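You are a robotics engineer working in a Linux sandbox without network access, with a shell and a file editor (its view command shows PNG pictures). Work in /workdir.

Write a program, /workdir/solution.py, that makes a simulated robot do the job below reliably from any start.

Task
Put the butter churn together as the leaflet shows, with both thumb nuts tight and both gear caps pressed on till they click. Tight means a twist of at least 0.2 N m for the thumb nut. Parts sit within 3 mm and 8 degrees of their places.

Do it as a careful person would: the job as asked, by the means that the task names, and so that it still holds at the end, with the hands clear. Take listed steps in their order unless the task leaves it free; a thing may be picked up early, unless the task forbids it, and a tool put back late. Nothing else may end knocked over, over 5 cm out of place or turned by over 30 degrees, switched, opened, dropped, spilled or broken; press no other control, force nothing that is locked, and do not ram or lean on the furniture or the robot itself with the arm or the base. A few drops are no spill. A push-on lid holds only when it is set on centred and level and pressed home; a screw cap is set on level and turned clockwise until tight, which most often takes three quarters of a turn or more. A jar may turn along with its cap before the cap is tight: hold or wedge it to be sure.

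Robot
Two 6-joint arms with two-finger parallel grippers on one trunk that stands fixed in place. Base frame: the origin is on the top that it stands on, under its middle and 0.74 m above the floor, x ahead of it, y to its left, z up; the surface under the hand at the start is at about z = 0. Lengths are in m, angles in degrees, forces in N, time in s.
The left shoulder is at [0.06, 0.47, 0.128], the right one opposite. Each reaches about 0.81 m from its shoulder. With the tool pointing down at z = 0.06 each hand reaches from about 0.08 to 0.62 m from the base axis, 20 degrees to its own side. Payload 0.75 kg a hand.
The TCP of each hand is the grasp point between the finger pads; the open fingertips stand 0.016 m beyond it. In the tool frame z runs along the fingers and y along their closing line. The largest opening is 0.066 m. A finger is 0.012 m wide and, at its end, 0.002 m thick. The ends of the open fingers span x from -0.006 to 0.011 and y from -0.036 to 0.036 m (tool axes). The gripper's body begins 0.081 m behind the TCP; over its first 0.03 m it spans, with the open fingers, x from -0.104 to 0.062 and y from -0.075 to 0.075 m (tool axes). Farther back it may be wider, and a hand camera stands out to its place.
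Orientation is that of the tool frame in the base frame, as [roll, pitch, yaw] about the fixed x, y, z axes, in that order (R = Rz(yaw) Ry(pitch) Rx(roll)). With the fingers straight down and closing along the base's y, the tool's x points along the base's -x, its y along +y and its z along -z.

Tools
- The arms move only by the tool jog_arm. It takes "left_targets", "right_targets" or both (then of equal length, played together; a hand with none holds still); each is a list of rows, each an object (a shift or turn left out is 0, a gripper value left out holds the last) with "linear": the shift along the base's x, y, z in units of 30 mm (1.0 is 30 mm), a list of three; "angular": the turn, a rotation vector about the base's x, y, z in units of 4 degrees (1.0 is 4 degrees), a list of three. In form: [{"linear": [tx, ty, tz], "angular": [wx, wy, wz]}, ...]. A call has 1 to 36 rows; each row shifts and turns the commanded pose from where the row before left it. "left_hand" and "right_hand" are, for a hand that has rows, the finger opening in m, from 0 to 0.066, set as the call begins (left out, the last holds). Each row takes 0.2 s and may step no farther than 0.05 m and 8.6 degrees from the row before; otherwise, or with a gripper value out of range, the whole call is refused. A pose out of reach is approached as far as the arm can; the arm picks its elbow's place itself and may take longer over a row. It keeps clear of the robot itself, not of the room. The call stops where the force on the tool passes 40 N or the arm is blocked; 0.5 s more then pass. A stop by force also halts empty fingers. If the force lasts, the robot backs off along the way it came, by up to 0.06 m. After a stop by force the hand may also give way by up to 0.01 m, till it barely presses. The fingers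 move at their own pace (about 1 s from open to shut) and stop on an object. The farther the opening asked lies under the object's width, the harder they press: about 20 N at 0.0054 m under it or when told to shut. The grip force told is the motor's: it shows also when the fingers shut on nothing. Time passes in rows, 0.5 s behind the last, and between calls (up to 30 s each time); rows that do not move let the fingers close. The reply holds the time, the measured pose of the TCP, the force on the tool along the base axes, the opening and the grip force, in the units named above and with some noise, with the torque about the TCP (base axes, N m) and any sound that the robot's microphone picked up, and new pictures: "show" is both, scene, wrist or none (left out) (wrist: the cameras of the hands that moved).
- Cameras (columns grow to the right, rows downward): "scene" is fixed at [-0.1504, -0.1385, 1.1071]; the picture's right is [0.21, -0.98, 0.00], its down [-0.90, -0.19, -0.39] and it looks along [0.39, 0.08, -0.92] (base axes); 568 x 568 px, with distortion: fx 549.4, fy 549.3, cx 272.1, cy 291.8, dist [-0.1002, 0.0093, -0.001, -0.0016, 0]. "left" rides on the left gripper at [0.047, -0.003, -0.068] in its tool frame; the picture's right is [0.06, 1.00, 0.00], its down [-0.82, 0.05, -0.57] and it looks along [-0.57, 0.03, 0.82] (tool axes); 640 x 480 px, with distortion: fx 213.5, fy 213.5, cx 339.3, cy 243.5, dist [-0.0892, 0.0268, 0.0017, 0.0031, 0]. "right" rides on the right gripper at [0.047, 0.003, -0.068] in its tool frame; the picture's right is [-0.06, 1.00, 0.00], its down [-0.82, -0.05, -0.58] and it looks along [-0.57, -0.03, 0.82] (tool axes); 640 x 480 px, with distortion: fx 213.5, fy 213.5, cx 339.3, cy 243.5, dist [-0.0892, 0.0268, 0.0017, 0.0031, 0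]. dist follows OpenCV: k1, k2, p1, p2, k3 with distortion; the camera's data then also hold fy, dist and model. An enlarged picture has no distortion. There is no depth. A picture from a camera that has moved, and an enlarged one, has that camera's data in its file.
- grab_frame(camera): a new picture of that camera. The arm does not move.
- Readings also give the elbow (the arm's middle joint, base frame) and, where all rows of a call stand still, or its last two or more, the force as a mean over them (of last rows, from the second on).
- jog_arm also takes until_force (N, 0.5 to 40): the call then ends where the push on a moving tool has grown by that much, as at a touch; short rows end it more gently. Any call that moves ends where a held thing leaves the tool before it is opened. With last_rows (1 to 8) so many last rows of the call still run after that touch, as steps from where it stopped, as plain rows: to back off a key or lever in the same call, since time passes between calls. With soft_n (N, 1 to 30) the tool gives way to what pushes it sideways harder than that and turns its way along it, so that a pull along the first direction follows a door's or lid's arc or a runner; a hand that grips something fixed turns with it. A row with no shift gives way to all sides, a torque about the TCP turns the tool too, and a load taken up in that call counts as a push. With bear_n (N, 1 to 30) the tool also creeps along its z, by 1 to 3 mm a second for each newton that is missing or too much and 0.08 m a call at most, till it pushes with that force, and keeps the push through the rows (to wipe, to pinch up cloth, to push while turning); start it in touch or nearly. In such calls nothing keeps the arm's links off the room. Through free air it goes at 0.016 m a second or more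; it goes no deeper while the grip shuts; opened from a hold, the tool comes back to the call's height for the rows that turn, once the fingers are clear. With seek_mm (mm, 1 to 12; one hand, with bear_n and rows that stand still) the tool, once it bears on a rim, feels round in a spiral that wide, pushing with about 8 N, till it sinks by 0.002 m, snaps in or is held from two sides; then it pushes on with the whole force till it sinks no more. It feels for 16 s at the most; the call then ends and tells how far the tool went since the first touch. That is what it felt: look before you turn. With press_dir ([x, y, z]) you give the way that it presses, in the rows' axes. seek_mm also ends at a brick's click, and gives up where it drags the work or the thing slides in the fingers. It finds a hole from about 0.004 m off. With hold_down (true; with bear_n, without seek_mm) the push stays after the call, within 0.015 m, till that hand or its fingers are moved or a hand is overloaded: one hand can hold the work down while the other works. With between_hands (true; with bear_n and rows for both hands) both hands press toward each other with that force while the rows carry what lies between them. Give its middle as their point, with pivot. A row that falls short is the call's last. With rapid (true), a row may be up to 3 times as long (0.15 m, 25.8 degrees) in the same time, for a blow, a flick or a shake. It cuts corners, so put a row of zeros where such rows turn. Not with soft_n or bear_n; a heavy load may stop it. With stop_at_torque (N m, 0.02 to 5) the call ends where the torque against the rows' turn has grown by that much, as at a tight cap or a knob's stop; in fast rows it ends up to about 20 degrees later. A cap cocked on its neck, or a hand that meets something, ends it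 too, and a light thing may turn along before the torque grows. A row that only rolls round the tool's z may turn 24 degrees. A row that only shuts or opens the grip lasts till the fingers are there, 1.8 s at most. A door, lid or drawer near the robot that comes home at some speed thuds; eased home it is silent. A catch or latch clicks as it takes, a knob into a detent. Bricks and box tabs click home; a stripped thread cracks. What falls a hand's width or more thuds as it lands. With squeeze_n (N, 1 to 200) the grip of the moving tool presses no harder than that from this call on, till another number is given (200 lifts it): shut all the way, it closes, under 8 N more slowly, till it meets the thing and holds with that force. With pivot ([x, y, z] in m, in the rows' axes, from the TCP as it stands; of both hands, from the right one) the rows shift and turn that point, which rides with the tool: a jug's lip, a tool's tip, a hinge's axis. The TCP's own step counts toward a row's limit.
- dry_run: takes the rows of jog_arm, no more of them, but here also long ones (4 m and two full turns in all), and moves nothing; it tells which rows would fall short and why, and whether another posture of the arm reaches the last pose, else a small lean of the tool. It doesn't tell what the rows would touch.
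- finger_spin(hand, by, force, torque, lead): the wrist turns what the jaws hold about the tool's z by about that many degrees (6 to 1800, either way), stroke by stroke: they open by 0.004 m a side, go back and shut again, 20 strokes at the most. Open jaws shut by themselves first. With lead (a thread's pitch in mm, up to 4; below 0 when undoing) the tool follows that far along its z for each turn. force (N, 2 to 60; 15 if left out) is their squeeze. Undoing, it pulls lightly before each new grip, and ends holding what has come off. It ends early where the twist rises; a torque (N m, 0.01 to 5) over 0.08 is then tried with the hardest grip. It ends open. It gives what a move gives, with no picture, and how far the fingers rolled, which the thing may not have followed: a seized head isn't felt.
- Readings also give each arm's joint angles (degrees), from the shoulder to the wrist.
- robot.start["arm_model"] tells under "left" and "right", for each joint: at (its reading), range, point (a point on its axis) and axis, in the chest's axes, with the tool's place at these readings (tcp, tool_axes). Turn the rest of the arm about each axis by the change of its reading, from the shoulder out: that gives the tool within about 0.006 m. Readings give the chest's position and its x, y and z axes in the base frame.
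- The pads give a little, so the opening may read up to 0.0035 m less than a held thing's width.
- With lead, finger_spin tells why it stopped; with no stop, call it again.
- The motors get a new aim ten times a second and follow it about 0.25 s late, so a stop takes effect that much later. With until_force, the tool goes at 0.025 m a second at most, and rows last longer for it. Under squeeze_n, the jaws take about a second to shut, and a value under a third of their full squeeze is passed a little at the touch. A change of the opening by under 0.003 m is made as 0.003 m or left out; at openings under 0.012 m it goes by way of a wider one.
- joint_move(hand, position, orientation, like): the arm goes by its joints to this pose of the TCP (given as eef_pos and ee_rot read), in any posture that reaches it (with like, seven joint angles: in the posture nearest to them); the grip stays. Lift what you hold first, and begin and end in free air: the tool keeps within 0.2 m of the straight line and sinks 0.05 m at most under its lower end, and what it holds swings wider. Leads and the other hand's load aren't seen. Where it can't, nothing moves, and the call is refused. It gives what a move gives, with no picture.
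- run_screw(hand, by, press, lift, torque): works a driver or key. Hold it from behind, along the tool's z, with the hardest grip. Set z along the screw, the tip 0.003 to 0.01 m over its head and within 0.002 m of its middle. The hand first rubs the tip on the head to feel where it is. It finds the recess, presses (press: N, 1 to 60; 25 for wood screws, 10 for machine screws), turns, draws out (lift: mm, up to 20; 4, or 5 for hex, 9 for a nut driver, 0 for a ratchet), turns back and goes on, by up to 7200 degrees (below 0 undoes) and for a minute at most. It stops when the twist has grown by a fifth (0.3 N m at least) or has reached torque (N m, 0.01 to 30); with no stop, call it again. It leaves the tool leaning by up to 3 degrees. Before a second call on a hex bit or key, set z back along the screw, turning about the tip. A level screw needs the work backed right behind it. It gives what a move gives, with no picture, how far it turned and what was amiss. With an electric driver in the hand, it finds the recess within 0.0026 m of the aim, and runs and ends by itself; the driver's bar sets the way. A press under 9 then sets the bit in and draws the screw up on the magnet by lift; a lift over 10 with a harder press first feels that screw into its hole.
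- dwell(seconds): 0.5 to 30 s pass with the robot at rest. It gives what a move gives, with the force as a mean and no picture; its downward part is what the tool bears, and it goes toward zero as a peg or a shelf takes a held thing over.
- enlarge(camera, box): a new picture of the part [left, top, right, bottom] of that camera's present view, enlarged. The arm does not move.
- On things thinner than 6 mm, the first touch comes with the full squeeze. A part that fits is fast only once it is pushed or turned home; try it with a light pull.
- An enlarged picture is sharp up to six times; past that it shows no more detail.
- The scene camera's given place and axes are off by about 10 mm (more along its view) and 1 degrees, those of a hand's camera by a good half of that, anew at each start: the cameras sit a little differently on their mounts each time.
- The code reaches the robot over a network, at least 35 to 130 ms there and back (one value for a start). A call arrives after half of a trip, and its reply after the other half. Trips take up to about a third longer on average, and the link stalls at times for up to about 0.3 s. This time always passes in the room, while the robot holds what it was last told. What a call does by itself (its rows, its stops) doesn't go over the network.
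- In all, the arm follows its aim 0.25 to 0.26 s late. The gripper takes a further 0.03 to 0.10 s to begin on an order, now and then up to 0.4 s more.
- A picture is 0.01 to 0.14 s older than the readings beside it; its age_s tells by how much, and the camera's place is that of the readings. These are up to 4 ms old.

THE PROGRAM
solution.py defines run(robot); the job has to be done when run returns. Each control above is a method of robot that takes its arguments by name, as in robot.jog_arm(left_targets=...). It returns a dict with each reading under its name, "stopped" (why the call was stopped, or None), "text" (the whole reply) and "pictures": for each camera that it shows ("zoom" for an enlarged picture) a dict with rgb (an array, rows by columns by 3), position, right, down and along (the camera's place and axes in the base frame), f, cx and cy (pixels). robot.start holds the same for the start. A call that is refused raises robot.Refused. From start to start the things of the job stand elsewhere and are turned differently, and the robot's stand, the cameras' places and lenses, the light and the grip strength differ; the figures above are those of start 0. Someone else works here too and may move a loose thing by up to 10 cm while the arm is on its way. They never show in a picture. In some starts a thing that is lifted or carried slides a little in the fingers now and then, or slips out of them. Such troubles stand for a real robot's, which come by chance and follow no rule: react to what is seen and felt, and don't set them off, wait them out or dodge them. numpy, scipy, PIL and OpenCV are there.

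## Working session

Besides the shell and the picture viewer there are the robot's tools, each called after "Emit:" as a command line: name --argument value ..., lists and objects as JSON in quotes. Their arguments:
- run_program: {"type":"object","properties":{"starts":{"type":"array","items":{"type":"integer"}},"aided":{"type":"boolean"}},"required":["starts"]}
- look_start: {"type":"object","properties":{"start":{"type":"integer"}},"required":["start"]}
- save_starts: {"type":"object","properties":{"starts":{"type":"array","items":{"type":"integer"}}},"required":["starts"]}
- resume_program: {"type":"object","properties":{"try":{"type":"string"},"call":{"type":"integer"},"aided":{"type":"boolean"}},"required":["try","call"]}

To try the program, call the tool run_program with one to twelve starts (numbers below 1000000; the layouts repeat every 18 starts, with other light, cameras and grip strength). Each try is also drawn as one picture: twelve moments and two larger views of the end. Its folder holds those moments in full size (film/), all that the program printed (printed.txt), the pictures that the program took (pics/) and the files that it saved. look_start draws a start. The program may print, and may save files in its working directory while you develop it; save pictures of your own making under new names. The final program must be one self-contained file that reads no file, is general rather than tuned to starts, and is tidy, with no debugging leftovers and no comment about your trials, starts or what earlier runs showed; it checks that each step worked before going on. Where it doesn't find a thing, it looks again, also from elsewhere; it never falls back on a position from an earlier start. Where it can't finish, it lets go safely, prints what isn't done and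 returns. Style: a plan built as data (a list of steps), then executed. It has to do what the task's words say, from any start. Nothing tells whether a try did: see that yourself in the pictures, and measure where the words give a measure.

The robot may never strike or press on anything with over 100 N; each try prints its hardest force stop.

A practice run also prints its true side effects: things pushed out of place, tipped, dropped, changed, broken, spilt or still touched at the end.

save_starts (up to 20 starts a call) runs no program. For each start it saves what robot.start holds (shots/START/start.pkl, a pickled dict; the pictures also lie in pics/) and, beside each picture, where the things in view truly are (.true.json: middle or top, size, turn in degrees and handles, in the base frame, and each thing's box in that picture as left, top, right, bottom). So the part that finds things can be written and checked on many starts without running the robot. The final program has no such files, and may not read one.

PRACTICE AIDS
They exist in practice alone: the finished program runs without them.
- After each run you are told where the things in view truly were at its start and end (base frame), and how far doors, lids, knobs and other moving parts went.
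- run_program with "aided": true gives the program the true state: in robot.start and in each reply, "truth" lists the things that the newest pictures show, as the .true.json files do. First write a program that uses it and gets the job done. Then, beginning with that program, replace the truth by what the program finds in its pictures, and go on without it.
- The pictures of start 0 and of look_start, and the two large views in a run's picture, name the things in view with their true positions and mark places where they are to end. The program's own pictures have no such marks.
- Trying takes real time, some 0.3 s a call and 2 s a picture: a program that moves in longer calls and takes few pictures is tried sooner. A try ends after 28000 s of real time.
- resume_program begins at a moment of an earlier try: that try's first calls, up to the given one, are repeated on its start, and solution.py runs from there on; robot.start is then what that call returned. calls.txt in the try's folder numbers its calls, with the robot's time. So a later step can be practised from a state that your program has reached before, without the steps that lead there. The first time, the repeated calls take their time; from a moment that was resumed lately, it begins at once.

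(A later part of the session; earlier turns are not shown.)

```bash
cd /workdir; cat src/40_arm.py src/50_calibrate.py
```

```text
# ---------------------------------------------------------------- arms

class Linkage:
    """An arm's geometry. Its six angles, in degrees, are waist, shoulder and elbow, then roll,
    pitch and spin of the wrist; all are zero when the arm points straight ahead."""

    TOOL = pose(axes=np.array([[0, 0, 1.0], [0, 1, 0], [-1, 0, 0]]))

    def __init__(self, model, chest_height):
        points = np.array(model["point"]) * 1000
        tcp = np.array(model["tcp"]) * 1000
        self.shoulder = points[1] + chest_height * Z
        self.upper, self.fore, self.hand = np.linalg.norm(np.diff([*points[[1, 3, 5]], tcp], axis=0), axis=1)
        start = self.angles(pose(tcp + chest_height * Z, np.array(model["tool_axes"]).T))
        real = [0, 1, 3, 4, 5, 6]
        self.limits = np.array(model["range"])[real]
        self.limits[1:3] += (start - np.array(model["at"])[real])[1:3, None]
        self.limits[4, 1] -= 5

    def frames(self, angles):
        """The frames of upper arm, forearm and tool."""
        upper = pose(self.shoulder) @ turn(Z, angles[0]) @ turn(Y, angles[1])
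        fore = upper @ shift(x=self.upper) @ turn(Y, angles[2]) @ turn(X, angles[3])
        wrist = fore @ shift(x=self.fore) @ turn(Y, angles[4]) @ turn(X, angles[5])
        return upper, fore, wrist @ shift(x=self.hand) @ self.TOOL

    def tool(self, angles):
        return self.frames(angles)[2]

    def angles(self, tool):
        x, y, z = tool[:3, 3] - self.hand * tool[:3, 2] - self.shoulder
        bend = np.arccos(np.clip((x * x + y * y + z * z - self.upper ** 2 - self.fore ** 2)
                                 / (2 * self.upper * self.fore), -1, 1))
        rise = np.arctan2(z, np.hypot(x, y)) + np.arctan2(self.fore * np.sin(bend), self.upper + self.fore * np.cos(bend))
        waist = np.arctan2(y, x)
        rest = (rotation(waist * Z) @ rotation((bend - rise) * Y)).T @ tool[:3, :3] @ self.TOOL[:3, :3].T
        return np.degrees([waist, -rise, bend, np.arctan2(rest[1, 0], -rest[2, 0]),
                           np.arccos(np.clip(rest[0, 0], -1, 1)), np.arctan2(rest[0, 1], rest[0, 2])])

    def slack(self, angles):
        """How many degrees the arm is from a joint's end, from full stretch and from a straight wrist."""
        return min(np.min(angles - self.limits[:, 0]), np.min(self.limits[:, 1] - angles),
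                   (angles[2] - 20) / 2, angles[4] - 12, 100 - abs(angles[3]))


class Arm:
    """One arm with its hand camera. Poses are true ones unless they are called readings; `aim` is
    the direction that the fingers are told to have."""

    SAG = 1.35

    def __init__(self, robot, name):
        self.robot, self.name = robot, name
        self.linkage = Linkage(robot.start["arm_model"][name], round(1000 * robot.start["chest position"][2]))
        self.offsets = np.zeros(6)
        self.flange = np.eye(4)
        self.lens = View(robot.start["pictures"][name])
        self.note(robot.start)
        self.mount = self.told_mount = inverse(self.reading) @ self.lens.frame
        self.mount_score = 0.0
        self.aim = self.unsagged()
        self.jaws = self.opening
        self.load = None
        self.clicks = 0

    def note(self, reply):
        position, angles, force = (np.array(reply[f"{self.name}_{key}"]) for key in ("eef_pos", "ee_rot", "wrist_force"))
        self.reading = pose(1000 * position, Rotation.from_euler("xyz", angles, degrees=True).as_matrix())
        self.force = force
        self.opening = 1000 * reply[f"{self.name}_opening"]
        return reply

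    def unsagged(self):
        """The direction that the fingers would have if the joints did not give under the arm's weight."""
        hinge = np.cross(Z, self.reading[:3, 3] - self.linkage.shoulder)
        return apply(turn(hinge, -self.SAG), self.reading[:3, 2])

    def unload(self):
        if self.load:
            self.load.place = self.tool @ self.load.grip
            self.load.grip = self.load = None

    def true(self, reading):
        return self.linkage.tool(self.linkage.angles(reading) + self.offsets) @ self.flange

    def angles(self, tool):
        """The angles that the motors read when the tool truly is at that pose."""
        return self.linkage.angles(tool @ inverse(self.flange)) - self.offsets

    def told(self, tool):
        return self.linkage.tool(self.angles(tool))

    @property
    def tool(self):
        return self.true(self.reading)

    def slack(self, tool):
        return self.linkage.slack(self.angles(tool))

    def reaches(self, tool):
        """Whether the arm can take that pose; close to its own base the robot is asked, with a margin."""
        slack = self.slack(tool)
        if slack < 2 or self.angles(tool)[2] < 130:
            return slack >= 2
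        inward = unit((self.linkage.shoulder - tool[:3, 3]) * [1, 1, 0])
        here, there = self.linkage.angles(self.reading), self.angles(pose(10 * inward - 6 * Z) @ tool)
        stops = [self.linkage.tool(here + share * (there - here)) for share in np.linspace(0, 1, 7)]
        steps = [change(*pair) for pair in zip(stops, stops[1:])]
        return "fall short" not in self.robot.dry_run(**{f"{self.name}_targets": as_rows(steps)})["text"]

    def raised(self, tool, height, inward=0.0):
        """That pose at least so high, and drawn toward the shoulder as asked or as reach demands."""
        home = (self.linkage.shoulder - tool[:3, 3]) * [1, 1, 0]
        inward = min(inward, max(np.linalg.norm(home) - 220, 0))
        for extra in range(0, 200, 10):
            result = pose(max(height - tool[2, 3], 0) * Z + (inward + extra) * unit(home)) @ tool
            if self.slack(result) > min(3, self.slack(tool) - 0.01):
                return result
        return tool

    def sweep(self, first, last):
        """Joint angles from first to last, in steps that a row can take."""
        shares = np.linspace(0, 1, 7)
        tools = [self.linkage.tool(first + share * (last - first)) for share in shares]
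        count = int(6 * max(max(gap(a, b) / 36, twist(a, b) / 7.5) for a, b in zip(tools, tools[1:]))) + 1
        return [first + (last - first) * (i + 1) / count for i in range(count)]

    def play(self, steps, jaws=None, **options):
        """Moves the command by the steps, one for each row: a shift and a rotation vector in base
        axes. Tells whether the rows were ended by the twist that was asked for."""
        if jaws is not None:
            self.jaws = float(np.clip(jaws, 0, 66))
            options[f"{self.name}_hand"] = self.jaws / 1000
        for batch in np.split(np.array(steps), range(36, len(steps), 36)):
            reply = self.note(self.robot.jog_arm(**{f"{self.name}_targets": as_rows(batch)}, **options))
            self.clicks += "click" in reply["text"]
            if reply["stopped"] or "out of reach" in reply["text"]:
                return self.ended_early(reply["stopped"] or "")
            for step in batch:
                self.aim = rotation(step[3:]) @ self.aim
        return False

    def ended_early(self, reason):
        self.aim = self.unsagged()
        twisted, slipped = "the torque grew" in reason, "left the tool" in reason
        if slipped and self.load:
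            self.unload()
            raise Lost(f"a part slipped out of the {self.name} hand")
        if reason and not twisted and not slipped:
            raise Setback(f"the {self.name} arm was stopped: {reason}")
        return twisted

    def follow(self, readings, jaws=None):
        self.play([change(*pair) for pair in zip([self.reading] + readings, readings)], jaws)

    def go(self, goal, stride):
        """Moves straight toward the goal, by as much as the tool is short of it."""
        self.follow(between(self.reading, self.told(goal), stride))

    def nudge(self, way, spin=(0, 0, 0)):
        self.play([np.r_[limited(way, 40), limited(spin, np.radians(5))]])

    def relax(self):
        """Takes back the sideways pull that was needed to overcome the joints' friction."""
        self.nudge(limited(0.5 * self.force * [1, 1, 0], 3.5))

    def settle(self, goal, within):
        """Works the tool through the joints' friction to a goal close by."""
        for _ in range(8):
            if gap(self.tool, goal) > within:
                self.nudge(*np.split(0.8 * change(self.tool, goal), 2))
        self.relax()

    def back_off(self):
        """Takes a push away, till the tool begins to rise."""
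        height = self.reading[2, 3]
        for _ in range(12):
            if self.reading[2, 3] < height + 3:
                self.nudge(10 * Z)

    @property
    def spin(self):
        return self.linkage.angles(self.reading)[5]

    def roll(self, degrees, stride, sinking=0.0, **options):
        """Turns the hand about its own axis, clockwise as seen from the wrist, and lowers it meanwhile."""
        count = int(abs(degrees) / stride) + 1
        return self.play([np.r_[-sinking * Z, self.aim * np.radians(degrees)] / count] * count, **options)

    def hold(self, rows, **options):
        self.play(np.zeros((rows, 6)), **options)

    def grip(self, jaws):
        """Opens or shuts the fingers and waits for them."""
        self.hold(2 + int(abs(jaws - self.opening) / 15), jaws=jaws)

    def picture(self, around=None, radius=0.0):
        """A new picture, if asked enlarged to a ball round that point."""
        if around is None:
            picture = self.robot.grab_frame(camera=self.name)["pictures"][self.name]
        else:
            self.lens.frame = self.tool @ self.mount
            half = np.clip(radius * self.lens.scale(around), 40, 230) * np.array([4 / 3, 1])
            size = np.array([self.lens.width, self.lens.height])
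            middle = np.clip(self.lens.project(around), half, size - half)
            box = np.r_[middle - half, middle + half].round().astype(int).tolist()
            picture = self.robot.enlarge(camera=self.name, box=box)["pictures"]["zoom"]
        view = View(picture)
        view.arm, view.reading = self, view.frame @ inverse(self.told_mount)
        view.screens = self.screens(self.posed(view).tool)
        return view

    def survey_picture(self):
        """A new picture of the whole view, with the fingers marked on it."""
        view = self.picture()
        view.cover(fingers(round(self.opening)), view.tool)
        view.screens = view.screens[len(fingers(0)):]
        return view

    def screens(self, tool):
        """What rides with the hand and hides things from its camera."""
        load = [(self.load.kind.shape, tool @ self.load.grip)] if self.load else []
        return [(finger, tool) for finger in fingers(round(self.opening))] + load

    def foreseen(self, tool):
        """The camera's view from that pose, without a picture."""
        view = copy(self.lens)
        view.frame, view.screens = tool @ self.mount, self.screens(tool)
        return view

    def posed(self, view):
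        view.tool = self.true(view.reading)
        view.frame = view.tool @ self.mount
        return view


def as_rows(steps):
    return [{"linear": (step[:3] / 30).tolist(), "angular": (np.degrees(step[3:]) / 4).tolist()} for step in np.array(steps)]


def gap(first, second):
    return np.linalg.norm(first[:3, 3] - second[:3, 3])


def twist(first, second):
    """The angle of the turn from one pose to another."""
    return np.degrees(np.linalg.norm(change(first, second)[3:]))


def change(start, end):
    """The shift and the rotation vector, in base axes, from one pose to another."""
    return np.r_[end[:3, 3] - start[:3, 3], rotation_vector(end[:3, :3] @ start[:3, :3].T)]


def between(start, end, stride):
    """Poses along the straight way, the end included."""
    way, spin = np.split(change(start, end), 2)
    count = int(max(gap(start, end) / stride, twist(start, end) / 7)) + 1
    return [pose(start[:3, 3] + share * way, rotation(share * spin) @ start[:3, :3])
            for share in np.arange(1, count + 1) / count]


def upright(position, azimuth=0.0, lean=0.0):
    """A tool pose with the fingers down. The camera looks toward the azimuth; a lean tips the
    fingers that way too."""
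    return pose(position) @ turn(Z, azimuth) @ turn(Y, 180 - lean)


# ---------------------------------------------------------------- calibration

class Map:
    """A grid over the table's top."""

    def __init__(self, low, high, pitch):
        self.low, self.pitch = np.array(low, float), pitch
        self.points = np.stack(np.meshgrid(*(np.arange(a, b, pitch) for a, b in zip(low, high)), indexing="ij"), -1)

    def sample(self, view, image, height):
        """The image laid out on the grid at that height, and where the view really shows it."""
        points = np.dstack([self.points, np.full(self.points.shape[:2], height)])
        pixels = view.project(points).astype(np.float32)
        ahead = unit(points - view.eye) @ view.frame[:3, 2] > 0.5
        free = cv2.remap(view.free, pixels, None, cv2.INTER_NEAREST) > 0
        return cv2.remap(image, pixels, None, cv2.INTER_LINEAR), ahead & free

    def stencil(self, shape, reach):
        """A function of x and y, sampled at this grid's pitch."""
        steps = np.arange(-(reach // self.pitch), reach // self.pitch + 1) * self.pitch
        return shape(np.stack(np.meshgrid(steps, steps, indexing="ij"), -1)).astype(np.float32)


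def locate_camera(arm):
    """Finds how the camera sits on the hand from its view of the fingers."""
    view = arm.picture(apply(arm.tool, (5, 0, 0)), 48)
    view.frame, view.screens = arm.told_mount, []
    edges = finger_edges(arm.opening)
    guesses = [np.eye(4)] + [place for _, place in slide(view, edges, np.eye(4), 12, keep=2)]
    best = max((fit([view], edges, guess, firmness(8, 8, 3, 3), (24, 14, 9, 6, 4, 3, 2)) for guess in guesses),
               key=lambda found: found.score)
    if best.score > arm.mount_score:
        arm.mount, arm.mount_score = inverse(best.place) @ arm.told_mount, best.score


def board_view(view):
    """The view with the boards in white on black; the red lid counts as hiding them."""
    image = view.blurred(1.0)
    red, green, blue = np.moveaxis(image, 2, 0)
    light = image.mean(2)
    mask = (light < 0.6 * np.percentile(light[view.free > 0], 75)) & (red > 1.12 * green) & (red > 1.2 * blue)
    mask = cv2.morphologyEx(mask.astype(np.uint8), cv2.MORPH_OPEN, np.ones((5, 5)))
    mask = cv2.morphologyEx(mask, cv2.MORPH_CLOSE, np.ones((9, 9)))
    result = view.showing(np.dstack([200 * mask] * 3))
    result.free = view.free * cv2.erode((red < 2.5 * green + 15).astype(np.uint8), np.ones((13, 13)))
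    return result


def guess_boards(views):
    """The two boards' rough places: the dasher board is the one farther left."""
    table = Map((20, -760), (600, 600), 8)
    votes, looks = np.zeros((2, *table.points.shape[:2]), np.float32)
    for view in views:
        mask, seen = table.sample(view, view.rgb[..., 0], BOARD_HEIGHT)
        votes += seen * (mask / 100 - 1)
        looks += seen
    scores = {}
    for spin in range(-130, -49, 5):
        def square(points):
            reach = np.abs(points @ turn(Z, spin)[:2, :2]).max(-1)
            return (reach < 120) - 1.0 * ((reach > 140) & (reach < 165))
        scores[spin] = cv2.filter2D(votes / (looks + 0.5), -1, table.stencil(square, 240), borderType=cv2.BORDER_CONSTANT)
    spins, scores = list(scores), np.array(list(scores.values()))
    places = []
    for _ in BOARDS:
        spin, *cell = np.unravel_index(scores.argmax(), scores.shape)
        middle = table.points[tuple(cell)]
        places.append(shift(*middle) @ turn(Z, spins[spin]))
        scores[:, np.linalg.norm(table.points - middle, axis=2) < 250] = -np.inf
    return dict(zip(BOARDS, sorted(places, key=lambda place: -place[1, 3])))


def calibrate(arms, views):
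    """Finds the offsets of both arms' joints together with the boards' places, so that the
    boards' edges fit in all views. Gives those places and how well they fit."""
    masks = [board_view(view) for view in views]
    guesses = guess_boards(masks)
    spread = np.r_[[1.5, 0.7, 0.7, 3, 1.5, 3, 0.3, 0.3, 0.3, 0.15, 0.15, 0.15] * 2, [40, 40, 8] * 2]

    def arrange(values):
        for arm, own in zip(arms, values[:24].reshape(2, 12)):
            arm.offsets, arm.flange = own[:6], pose(own[6:9], rotation(np.radians(own[9:])))
        boards = [guess @ shift(x, y) @ turn(Z, spin) for guess, (x, y, spin) in zip(guesses.values(), values[24:].reshape(2, 3))]
        return boards, [view.arm.true(view.reading) @ view.arm.mount for view in views]

    values = np.zeros(len(spread))
    for reach in (40, 40, 28, 20, 14, 14, 10, 10, 8, 6, 5, 4, 3, 3, 2.5, 2.5):
        nudged = [arrange(values + step) for step in 1e-3 * np.eye(len(values))]
        boards, cameras = arrange(values)
        matrix, pull, scores = np.diag(spread ** -2.0), -values / spread ** 2, []
        for (i, view), (j, shape) in product(enumerate(masks if reach > 7 else views), enumerate(BOARDS.values())):
            view.frame = cameras[i]
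            trace = Trace(view, shape, boards[j], limit=200)
            if len(trace.points) < 10:
                continue
            width = 0.4 * reach
            gaps, trust, best = trace.search(reach).pulls(boards[j], width)
            slopes = trace.jacobian(boards[j]) @ np.array(
                [difference(boards[j], cameras[i] @ inverse(c[i]) @ b[j]) * 1e3 for b, c in nudged]).T
            weighted = slopes.T * trace.weight * trace.contour * trust / (9 * width ** 2)
            matrix, pull = matrix + weighted @ slopes, pull + weighted @ gaps
            scores.extend(best[trace.contour])
        values += np.linalg.solve(matrix, pull)
    boards, _ = arrange(values)
    for view in views:
        view.arm.posed(view)
    return dict(zip(BOARDS, boards)), float(np.mean(scores))
```

```bash
cd /workdir; cat src/60_scene.py src/70_measure.py src/75_ways.py
```

```text
# ---------------------------------------------------------------- the table and the ways over it

@dataclass(eq=False)
class Thing:
    """A part. While an arm holds it, `grip` is its pose in that arm's tool frame and `origin` where it
    lay. It is `seen_by` the arm that has measured it since it was last touched, and `fitted` once
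    it has been seen on its seat."""

    kind: Kind
    place: np.ndarray
    grip: np.ndarray = None
    origin: np.ndarray = None
    fitted: bool = False
    seen_by: Arm = None
    tries: int = 0

    @property
    def middle(self):
        return apply(self.place, self.kind.middle)

    @property
    def tilt(self):
        return angle_between(self.place[:3, 2], Z)


def placed(frame, balls):
    return np.c_[apply(frame, balls[:, :3]), balls[:, 3]]


BOARD_BALLS = {name: shape.balls() for name, shape in BOARDS.items()}
BOARD_BALLS["dasher board"] = np.vstack([BOARD_BALLS["dasher board"], HOLDER_SHAPE.balls()])
LEAFLET_BALLS = np.array([(0.454 * up + 6, y, 0.891 * up, 8) for up in range(0, 300, 14) for y in range(-210, 211, 15)])
ROBOT_BALLS = np.array([(0, 0, z, 60 if z < 60 else 35) for z in range(0, 500, 20)]
                       + [(60 + x, side * 470 + y, z, 10) for side in (1, -1) for radius, z in ((98, 10), (60, 45), (60, 70))
                          for x, y in polar(radius, np.arange(0, 360, 8))])


class Scene:
    """What is known of the table: the fixed things, the parts and the arms."""

    def __init__(self, robot):
        self.robot = robot
        self.arms = [Arm(robot, "left"), Arm(robot, "right")]
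        self.boards = {}
        self.clutter = np.zeros((0, 4))
        self.things = []
        self.seated = {}
        self.false_hints = []
        self.misses = []
        self.surveys = 0

    def fitted(self, kind=None):
        return [thing for thing in self.things if thing.fitted and kind in (None, thing.kind)]

    def loose(self, kind):
        return [thing for thing in self.things if thing.kind is kind and thing not in self.seated.values()]

    def doubt(self, kind, arm, tool):
        """A cost for a grip that is like those that have failed."""
        return 4 * sum((other, hand) == (kind, arm) and twist(tried, tool) < 28 for other, hand, tried in self.misses)

    def obstacles(self, *without):
        balls = [ROBOT_BALLS, self.clutter] + [placed(place, BOARD_BALLS[name]) for name, place in self.boards.items()]
        return np.vstack(balls + [placed(thing.place, thing.kind.balls) for thing in self.things
                                  if thing.grip is None and thing not in without])

    def ground(self, points):
        """The height of the table, board or plate under the points."""
        heights = np.zeros(np.shape(points)[:-1])
        slabs = [(place, BOARD_SIZES[name], BOARD_HEIGHT) for name, place in self.boards.items()]
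        for place, size, top in slabs + [(stand.place, PLATE_SIZE, PLATE_TOP) for stand in self.fitted(STAND)]:
            heights[np.all(np.abs(apply(inverse(place), points)[..., :2]) < np.array(size) / 2, -1)] = top
        return heights

    def room(self, hulls, frame, obstacles):
        """How far those solids are from the nearest obstacle or from the ground."""
        corners = apply(frame, np.vstack([hull.corners for hull in hulls]))
        near = obstacles[np.all((obstacles[:, :3] > corners.min(0) - 70) & (obstacles[:, :3] < corners.max(0) + 70), 1)]
        local = apply(inverse(frame), near[:, :3])
        return min(np.min(corners[:, 2] - self.ground(corners)),
                   *(np.min(hull.distance(local) - near[:, 3], initial=40) for hull in hulls))

    def body_room(self, arm, tool, obstacles):
        upper, fore, _ = arm.linkage.frames(arm.angles(tool))
        tall = obstacles[obstacles[:, 2] > 90]
        return min(self.room(GRIPPER_BODY, tool, obstacles), *(self.room([ARM_LINK], link, tall) for link in (upper, fore)))

    def travel_room(self, arm, tool, obstacles):
        rooms = [self.body_room(arm, tool, obstacles), self.room(fingers(round(max(arm.opening, arm.jaws))), tool, obstacles)]
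        rooms += [self.room([arm.load.kind.hull], tool @ arm.load.grip, obstacles)] if arm.load else []
        return min(rooms)

    def route(self, arm, goal):
        """The lowest way to the goal that keeps clear of everything, as legs of joint angles."""
        obstacles = self.obstacles()
        ends = [arm.tool, goal]
        rooms = [self.travel_room(arm, end, obstacles) for end in ends]
        best, best_margin = None, -np.inf
        for height, inward in product((0, 80, 120, 160, 200, 240, 280, 310), (0, 90)):
            high = [arm.raised(end, height, inward) for end in ends]
            stops = [arm.angles(end) for end in (ends[0], *high, goal)]
            legs = [arm.sweep(first, last) for first, last in zip(stops, stops[1:]) if np.abs(last - first).max() > 0.01]
            margin = np.inf
            for angles in sum(legs, []):
                tool = arm.linkage.tool(angles + arm.offsets)
                needed = min(25, *(room + 0.2 * gap(tool, end) - 2 for room, end in zip(rooms, ends)))
                margin = min(margin, (self.travel_room(arm, tool, obstacles) - needed) / max(needed, 8))
                if margin < min(best_margin, 0):
                    break
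            if margin > best_margin:
                best, best_margin = legs, margin
            if margin >= 0:
                break
        if best_margin < -1:
            raise Setback(f"the {arm.name} arm has no free way")
        return best

    def travel(self, arm, goal, jaws=None):
        """Takes the arm to the goal, once the other arm is out of the way."""
        self.park(self.arms[arm is self.arms[0]])
        self.move(arm, goal, jaws)

    def move(self, arm, goal, jaws=None):
        if jaws is not None:
            arm.jaws = jaws
        for _ in range(3):
            arm.follow([arm.linkage.tool(angles) for leg in self.route(arm, goal) for angles in leg + leg[-1:]] or [arm.reading], jaws)
            if gap(arm.tool, goal) < 25 and twist(arm.tool, goal) < 8:
                return
        raise Setback(f"the {arm.name} arm did not get where it was going")

    def park(self, arm):
        goal = upright((240, np.sign(arm.linkage.shoulder[1]) * 540, 260))
        if gap(arm.tool, goal) > 30:
            self.move(arm, goal, 66)


# ---------------------------------------------------------------- close looks

CLOSE, FAR = (16, 10, 7, 5, 3), (6, 4, 3, 2.5, 2)


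def merit(found):
    return (found.score - 0.15) * found.count ** 0.4


def best_fit(views, shape, guesses, prior, reach, screens=(), reaches=CLOSE):
    """The best of the fits from each guess and from its likeliest shifts by up to `reach` mm."""
    starts = [(guess, guess) for guess in guesses if len(guesses) < 20]
    shifted = [(score, guess, place) for guess in guesses if reach for score, place in slide(views[0], shape, guess, reach, screens, keep=2)]
    starts += [entry[1:] for entry in sorted(shifted, key=lambda entry: -entry[0])[:24]]
    rough = [(fit(views, shape, place, prior, reaches[:2], screens, guess), guess) for guess, place in starts or [(guesses[0],) * 2]]
    rough.sort(key=lambda pair: -merit(pair[0]))
    fine = [fit(views, shape, found.place, prior, reaches[2:], screens, guess) for found, guess in rough[:5]]
    for found in fine:
        singles = [fit([view], shape, found.place, firmness(0.5, 0.5, 0.3, 0.3), reaches[2:], screens) for view in views]
        found.score = sum(single.score * single.count for single in singles) / (sum(single.count for single in singles) + 1e-9)
    return max(fine, key=merit)


def spun(kind, place):
    """The place, and those near it that a fit could not tell from it by itself."""
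    return [place @ turn(Z, spin) for spin in ((0, -kind.ripple / 3, kind.ripple / 3) if 0 < kind.ripple < 45 else (0,))]


def insight(view, shape, place, point, radius):
    """How much the shape's edges near that point tell of its position, as an information matrix."""
    trace = Trace(view, shape, place, limit=400)
    if not len(trace.points):
        return 1e-3 * np.eye(3)
    near = np.exp(-np.sum((apply(place, trace.points) - point) ** 2, 1) / radius ** 2)
    slopes = trace.jacobian(place)[:, :3]
    return (slopes.T * trace.weight * near) @ slopes + 1e-3 * np.eye(3)


def stereo(scene, arm, base, shape, place, points, radius):
    """Takes pictures of the shape round each of the points, from those two poses near `base` that
    tell most. The last ones taken come first."""
    obstacles, options = scene.obstacles(), []
    for offset in [(0, 0), *polar(22, np.arange(4) * 90), *polar(45, np.arange(8) * 45 + 22), *polar(75, np.arange(8) * 45)]:
        tools = (shift(*offset, up) @ base for up in (0, 20, 45, 80))
        tool = next((t for t in tools if arm.slack(t) > 2 and scene.travel_room(arm, t, obstacles) > 17), None)
        if tool is not None:
            options.append((tool, np.array([insight(arm.foreseen(tool), shape, place, point, 0.7 * radius) for point in points])))
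    pairs = sorted(combinations(options, 2), key=lambda two: np.einsum("kii->", np.linalg.inv(two[0][1] + two[1][1])))
    pair = next((two for two in pairs[:40] if all(arm.reaches(tool) for tool, _ in two)), None)
    if pair is None:
        raise Setback("there is no place to look from")
    views = []
    for tool, _ in sorted(pair, key=lambda option: -gap(option[0], base)):
        scene.travel(arm, tool)
        views += [arm.picture(point, radius) for point in points]
    return views[::-1]


def spins(kind):
    """Turns about the part's axis, so many that a fit from one of them finds the true one."""
    span = kind.period or kind.ripple
    return [turn(Z, spin) for spin in np.arange(0, span, np.clip(kind.ripple / 3, span / 32, 15))] if span else [np.eye(4)]


def tumbles(kind):
    """Turns to all the directions that the part's axis may have."""
    count = int(np.clip(0.12 * kind.size ** 2, 70, 400)) if kind.tumble > 45 else 170
    heights = 1 - 2 * (np.arange(count) + 0.5) / count
    directions = np.c_[polar(np.sqrt(1 - heights ** 2), 137.508 * np.arange(count)), heights]
    rolls = spins(kind)[:{GEAR: 3, NUT: 1, SHAFT: 1}.get(kind)]
    return [swing(Z, direction) @ roll for direction in directions if angle_between(direction, Z) < kind.tumble + 3 for roll in rolls]


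def find_pose(views, kind, middle, turns, reach, screens=(), reaches=CLOSE):
    """Finds how a part of that kind lies near that point."""
    guesses = [pose(middle) @ axes @ pose(-kind.middle) for axes in turns]
    found = best_fit(views, kind.shape, guesses, firmness(10, 10, 12, 8), reach, screens, reaches)
    return best_fit(views, kind.shape, [found.place @ spin for spin in spins(kind)] + spun(kind, found.place)[1:],
                    firmness(4, 4, 5, 5), 2 * (len(spins(kind)) > 15), screens, reaches)


def measure_loose(scene, arm, thing, base):
    """Finds how a loose part lies, and makes sure that it is the right part."""
    kind = thing.kind
    views = stereo(scene, arm, base, kind.shape, thing.place, [thing.middle], 1.15 * kind.size + 16)
    screens = [(other.kind.shape, other.place) for other in scene.fitted() if gap(other.place, thing.place) < 200]
    level = [*spins(kind), *[turn(X, 180)] * (kind.tumble == 180 and kind is not SHAFT)]
    found = max(best_fit(views, kind.shape, spun(kind, thing.place), firmness(10, 5, 8, 8), 18, screens),
                find_pose(views, kind, thing.middle, level, 18, screens), key=merit)
    if found.score < 0.55 or kind.size < 20 and angle_between(found.place[:3, 2], Z) > 4:
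        found = max(found, find_pose(views, kind, thing.middle, tumbles(kind), 18, screens), key=merit)
    middle = apply(found.place, kind.middle)
    rivals = [find_pose(views, other, middle, [pose(axes=found.place) @ spin for spin in spins(other)[:3]], 4, screens)
              for other in LOOKALIKES if kind in LOOKALIKES and other is not kind]
    twins = [other for other in scene.fitted(kind) if np.linalg.norm(other.middle - middle) < 8]
    if found.score < 0.4 or twins or any(rival.score > found.score + 0.05 for rival in rivals):
        scene.false_hints.append((kind, thing.middle))
        raise Lost(f"the {kind.name} is not where it was seen")
    thing.place, thing.seen_by = kind.alike(found.place, np.eye(4)), arm


def measure_load(arm):
    """Finds how the part sits in the fingers; False if it cannot be made out."""
    thing, kind = arm.load, arm.load.kind
    if arm.opening < min(kind.width, kind.height) - 5:
        arm.unload()
        raise Lost(f"the {kind.name} is not in the fingers")
    view = arm.picture(apply(arm.tool @ thing.grip, kind.middle), 1.3 * kind.size + 4)
    view.screens = [screen for screen in view.screens if screen[0] is not kind.shape]
    found = best_fit([view], kind.shape, spun(kind, view.tool @ thing.grip), firmness(2, 2, 4, 5), 6)
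    if found.score < 0.5:
        pivots = [pose(PAD) @ turn(Y, tip) @ pose(-PAD) for tip in (-32, -20, -10, 10, 20, 32)]
        found = max(found, best_fit([view], kind.shape, [view.tool @ pivot @ thing.grip for pivot in pivots],
                                    firmness(4, 4, 6, 6), 10), key=merit)
    if found.score > 0.3:
        thing.grip = inverse(view.tool) @ kind.alike(found.place, view.tool @ thing.grip)
    thing.place = view.tool @ thing.grip
    return found.score > 0.3


def churn_shape(scene):
    """All that is put together so far, in the stand's frame."""
    stand, *parts = scene.fitted()
    shape = STAND.shape
    for part in parts:
        within = inverse(stand.place) @ part.place
        shape = shape.joined(part.kind.shape, pose(within[:3, 3]) @ turn(Z, heading(within)))
    return shape


def measure_churn(scene, views, spin, reach, screens=()):
    """Finds the place of the stand with all that is on it; `spin` is how well its turn is known."""
    shape, place = churn_shape(scene), scene.fitted(STAND)[0].place
    level = pose(place[:3, 3]) @ turn(Z, heading(place))
    found = best_fit(views, shape, [level], firmness(reach / 2, 1.5, 0.05, spin), reach, screens)
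    if found.score < 0.36:
        wider = best_fit(views, shape, [level @ turn(Z, angle) for angle in range(-20, 21, 4)], firmness(10, 1.5, 0.05, 3), 30, screens)
        found = wider if wider.score > max(0.36, found.score + 0.05) else found
    if found.score < 0.29:
        raise Lost("the stand is not where it was")
    move_churn(scene, found.place)


def move_churn(scene, place):
    correction = place @ inverse(scene.fitted(STAND)[0].place)
    for thing in {*scene.fitted(), *scene.seated.values()}:
        thing.place = correction @ thing.place


def measure_fitted(scene, views, thing, guesses, prior, reach):
    screens = [(other.kind.shape, other.place) for other in scene.fitted() if other is not thing]
    return best_fit(views, thing.kind.shape, guesses, prior, reach, screens)


# ---------------------------------------------------------------- choosing arm and grip

LEANS = (0, 10, -10, 20, -20, 30, -30, 40, -40, 50, -50, 70, -70, 90, -90, 110, -110, 135, -135)


@dataclass
class Way:
    """How a part is to be carried: `grip` is its pose in the tool frame, `end` where it is let go.
    That is its seat if the way is `direct`, or else a spot where it can be taken anew."""

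    cost: float = np.inf
    arm: Arm = None
    grip: np.ndarray = None
    jaws: float = 0.0
    end: np.ndarray = None
    direct: bool = False


def slant(tool):
    return angle_between(tool[:3, 2], -Z)


def laid(kind, spot, axes):
    """The part with those axes, resting on that spot."""
    x, y, _ = apply(axes, kind.middle)
    return pose(spot) @ shift(-x, -y, -apply(axes, kind.hull.corners)[:, 2].min()) @ axes


class Planner:
    """Weighs the ways to take a part and to put it somewhere."""

    def __init__(self, scene, thing):
        self.scene, self.thing, self.kind = scene, thing, thing.kind
        self.obstacles = scene.obstacles(thing)
        self.known = {}

    def strain(self, arm, tool, rise, jaws):
        """What it costs to come down to that pose from `rise` mm above: little where the arm is far
        from its limits and from all obstacles."""
        key = (arm.name, rise, jaws, *np.round(tool[:3] * [20, 20, 20, 1]).ravel())
            tools = tool, shift(z=rise) @ tool
            slack = min(map(arm.slack, tools))
            body = slack > 2 and min(self.scene.body_room(arm, end, self.obstacles) for end in tools)
            tips = body > 7 and self.scene.room(fingers(round(jaws)), tool, self.obstacles)
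            twist = np.abs(arm.angles(tool)[[3, 5]]) @ [1 / 60, 1 / 120]
            self.known[key] = 20 / slack + 30 / body + 3 / tips + twist + (slant(tool) / 20) ** 2 if tips > 0.8 else np.inf

    def best_pose(self, tools, rise, jaws):
        """The arm that gets to one of those poses most easily, and that pose."""
        options = [(self.strain(arm, tool, rise, jaws) + gap(arm.tool, tool) / 150, arm, tool)
                   for arm, tool in product(self.scene.arms, tools)]
        for cost, arm, tool in sorted(options, key=lambda option: option[0])[:20]:
            if cost < np.inf and arm.reaches(tool):
                return arm, tool
        raise Setback(f"no hand gets to the {self.kind.name}")

    def best_end(self, arm, grip, ends):
        """The cheapest of the ends, which come as cost, place and height of the approach."""
        back = inverse(grip)
        return min(((cost + self.strain(arm, end @ back, rise, self.kind.width + 8), end) for cost, end, rise in ends),
                   key=lambda pair: pair[0], default=(np.inf, None))

    def holds(self, start):
        """The tool poses that pinch the part in that place, each with the cost of its lean against
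        the part's axis. The fingertips are kept off the ground."""
        kind = self.kind
        tips = np.vstack(finger_points(FINGER_EDGE[1:4], kind.width))
        for lean, azimuth in product(LEANS, kind.azimuths):
            point = kind.grip + 3 * np.sin(np.radians(abs(lean))) * (abs(lean) < 60) * Z
            point[2] = point[2] if abs(lean) <= 90 else kind.height - point[2]
            tool = start @ upright(point, azimuth, lean) @ pose(-PAD)
            if slant(tool) < 56:
                corners = apply(tool, tips)
                lift = max(0, 1.2 - np.min(corners[:, 2] - self.scene.ground(corners)))
                if lift < apply(start, point)[2] - corners[:, 2].min() - 2.3:
                    yield (lean / 20) ** 2 + 2 * (lean < 0), shift(z=lift) @ tool

    def best_way(self, start, ends_for, limit=np.inf):
        """The cheapest way from that place to one of the ends that a grip allows."""
        scene, kind, best = self.scene, self.kind, Way(limit)
        own = placed(start, kind.balls)
        for (cost, tool), arm in product(sorted(self.holds(start), key=lambda hold: hold[0] + (slant(hold[1]) / 20) ** 2), scene.arms):
            if start is self.thing.place:
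                cost += 2 * (self.thing.seen_by not in (arm, None)) + scene.doubt(kind, arm, tool)
            if cost + (slant(tool) / 20) ** 2 + 3 > best.cost:
                continue
            strain, jaws = min((self.strain(arm, tool, 40, kind.width + play) + 30 / play, kind.width + play) for play in (16, 9))
            if cost + strain + 2 < best.cost and all(scene.room(fingers(round(jaws)), shift(z=up) @ tool, own) > 0.8 for up in (0, 6, 14)):
                grip = inverse(tool) @ start
                last, end = self.best_end(arm, grip, ends_for(grip))
                if cost + strain + last < best.cost and all(map(arm.reaches, (tool, shift(z=40) @ tool, end @ inverse(grip)))):
                    best = Way(cost + strain + last, arm, grip, jaws, end)
        return best

    def spots(self, seat):
        """Bare places on the table or a board, those best for a change of grip first."""
        scene, radius = self.scene, max(self.kind.radius, self.kind.height / 2)
        sides = [place[1, 3] for place in scene.boards.values()]
        points = Map((120, min(sides) - 60), (420, max(sides) + 60), 15).points.reshape(-1, 2)
        points = np.c_[points, scene.ground(np.c_[points, 0 * points[:, 0]])]
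        tall = np.clip(self.obstacles[:, 2] - 30, 0, 100) * 0.4
        free = np.array([np.min(np.linalg.norm(self.obstacles[:, :2] - p[:2], axis=1) - self.obstacles[:, 3] - tall) for p in points])

        def effort(*places):
            return np.min([np.max(np.broadcast_arrays(*(np.linalg.norm((p - arm.linkage.shoulder)[..., :2], axis=-1) + extra
                                                        for p, extra in places), 520), 0) for arm in scene.arms], 0)

        rating = (effort((self.thing.middle, 0), (points, 0)) + 2 * effort((points, 0), (seat[:3, 3], 30))
                  - np.minimum(free - radius, 45) + 0.05 * np.linalg.norm(points - self.thing.middle, axis=1))
        rating[(free < radius + 14) | (points[:, 2] > BOARD_HEIGHT)] = np.inf
        while np.isfinite(rating.min()):
            spot = points[rating.argmin()]
            rating[np.linalg.norm(points - spot, axis=1) < 40] = np.inf
            yield spot

    def rest(self, spot, seat):
        """How the part best waits on that spot: turned as on its seat or, the shaft, lying with its top toward the robot."""
        return laid(self.kind, spot, turn(Y, -90) if self.kind is SHAFT else turn(Z, heading(seat)))

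    def ends_on(self, spot, seat, grip):
        """Ways to set the part down there: at its best rest or, where the grip forbids that, as nearly so as can be."""
        back, rest = inverse(grip), self.rest(spot, seat)
        for tip in (0, 20, 40, 65, 90)[::-1 if self.kind is SHAFT else 1]:
            tipped = min((turn(back[:3, 1], sign * tip) for sign in (1, -1)), key=lambda axes: slant(axes @ back))
            if slant(tipped @ back) < 56:
                for spin in range(0, 360, 15):
                    end = laid(self.kind, spot, turn(Z, spin) @ tipped)
                    askew = angle_between(end[:3, 2], rest[:3, 2]) / 12, abs(wrapped(spin - heading(seat))) / 30
                    yield askew[0] ** 2 + askew[1] ** 2 * (self.kind.period == 360) + 5 * end[0, 2] * (tip > 45), end, 30
                if slant(tipped @ back) < 40:
                    break

    def plan(self, seat):
        """The best way to the seat, or to a spot from which the rest is easier."""
        start, place = self.thing.place, seat.place(self.scene)
        best = self.best_way(start, lambda grip: seat.ends(place))
        best.direct, total = True, best.cost - 8
        for spot in islice(self.spots(place), 4 * (best.cost > 18)):
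            onward = self.best_way(self.rest(spot, place), lambda grip: seat.ends(place), total - 5)
            first = onward.arm and self.best_way(start, lambda grip: self.ends_on(spot, place, grip), total - onward.cost)
            if first and first.arm:
                best, total = first, first.cost + onward.cost
        return best
```

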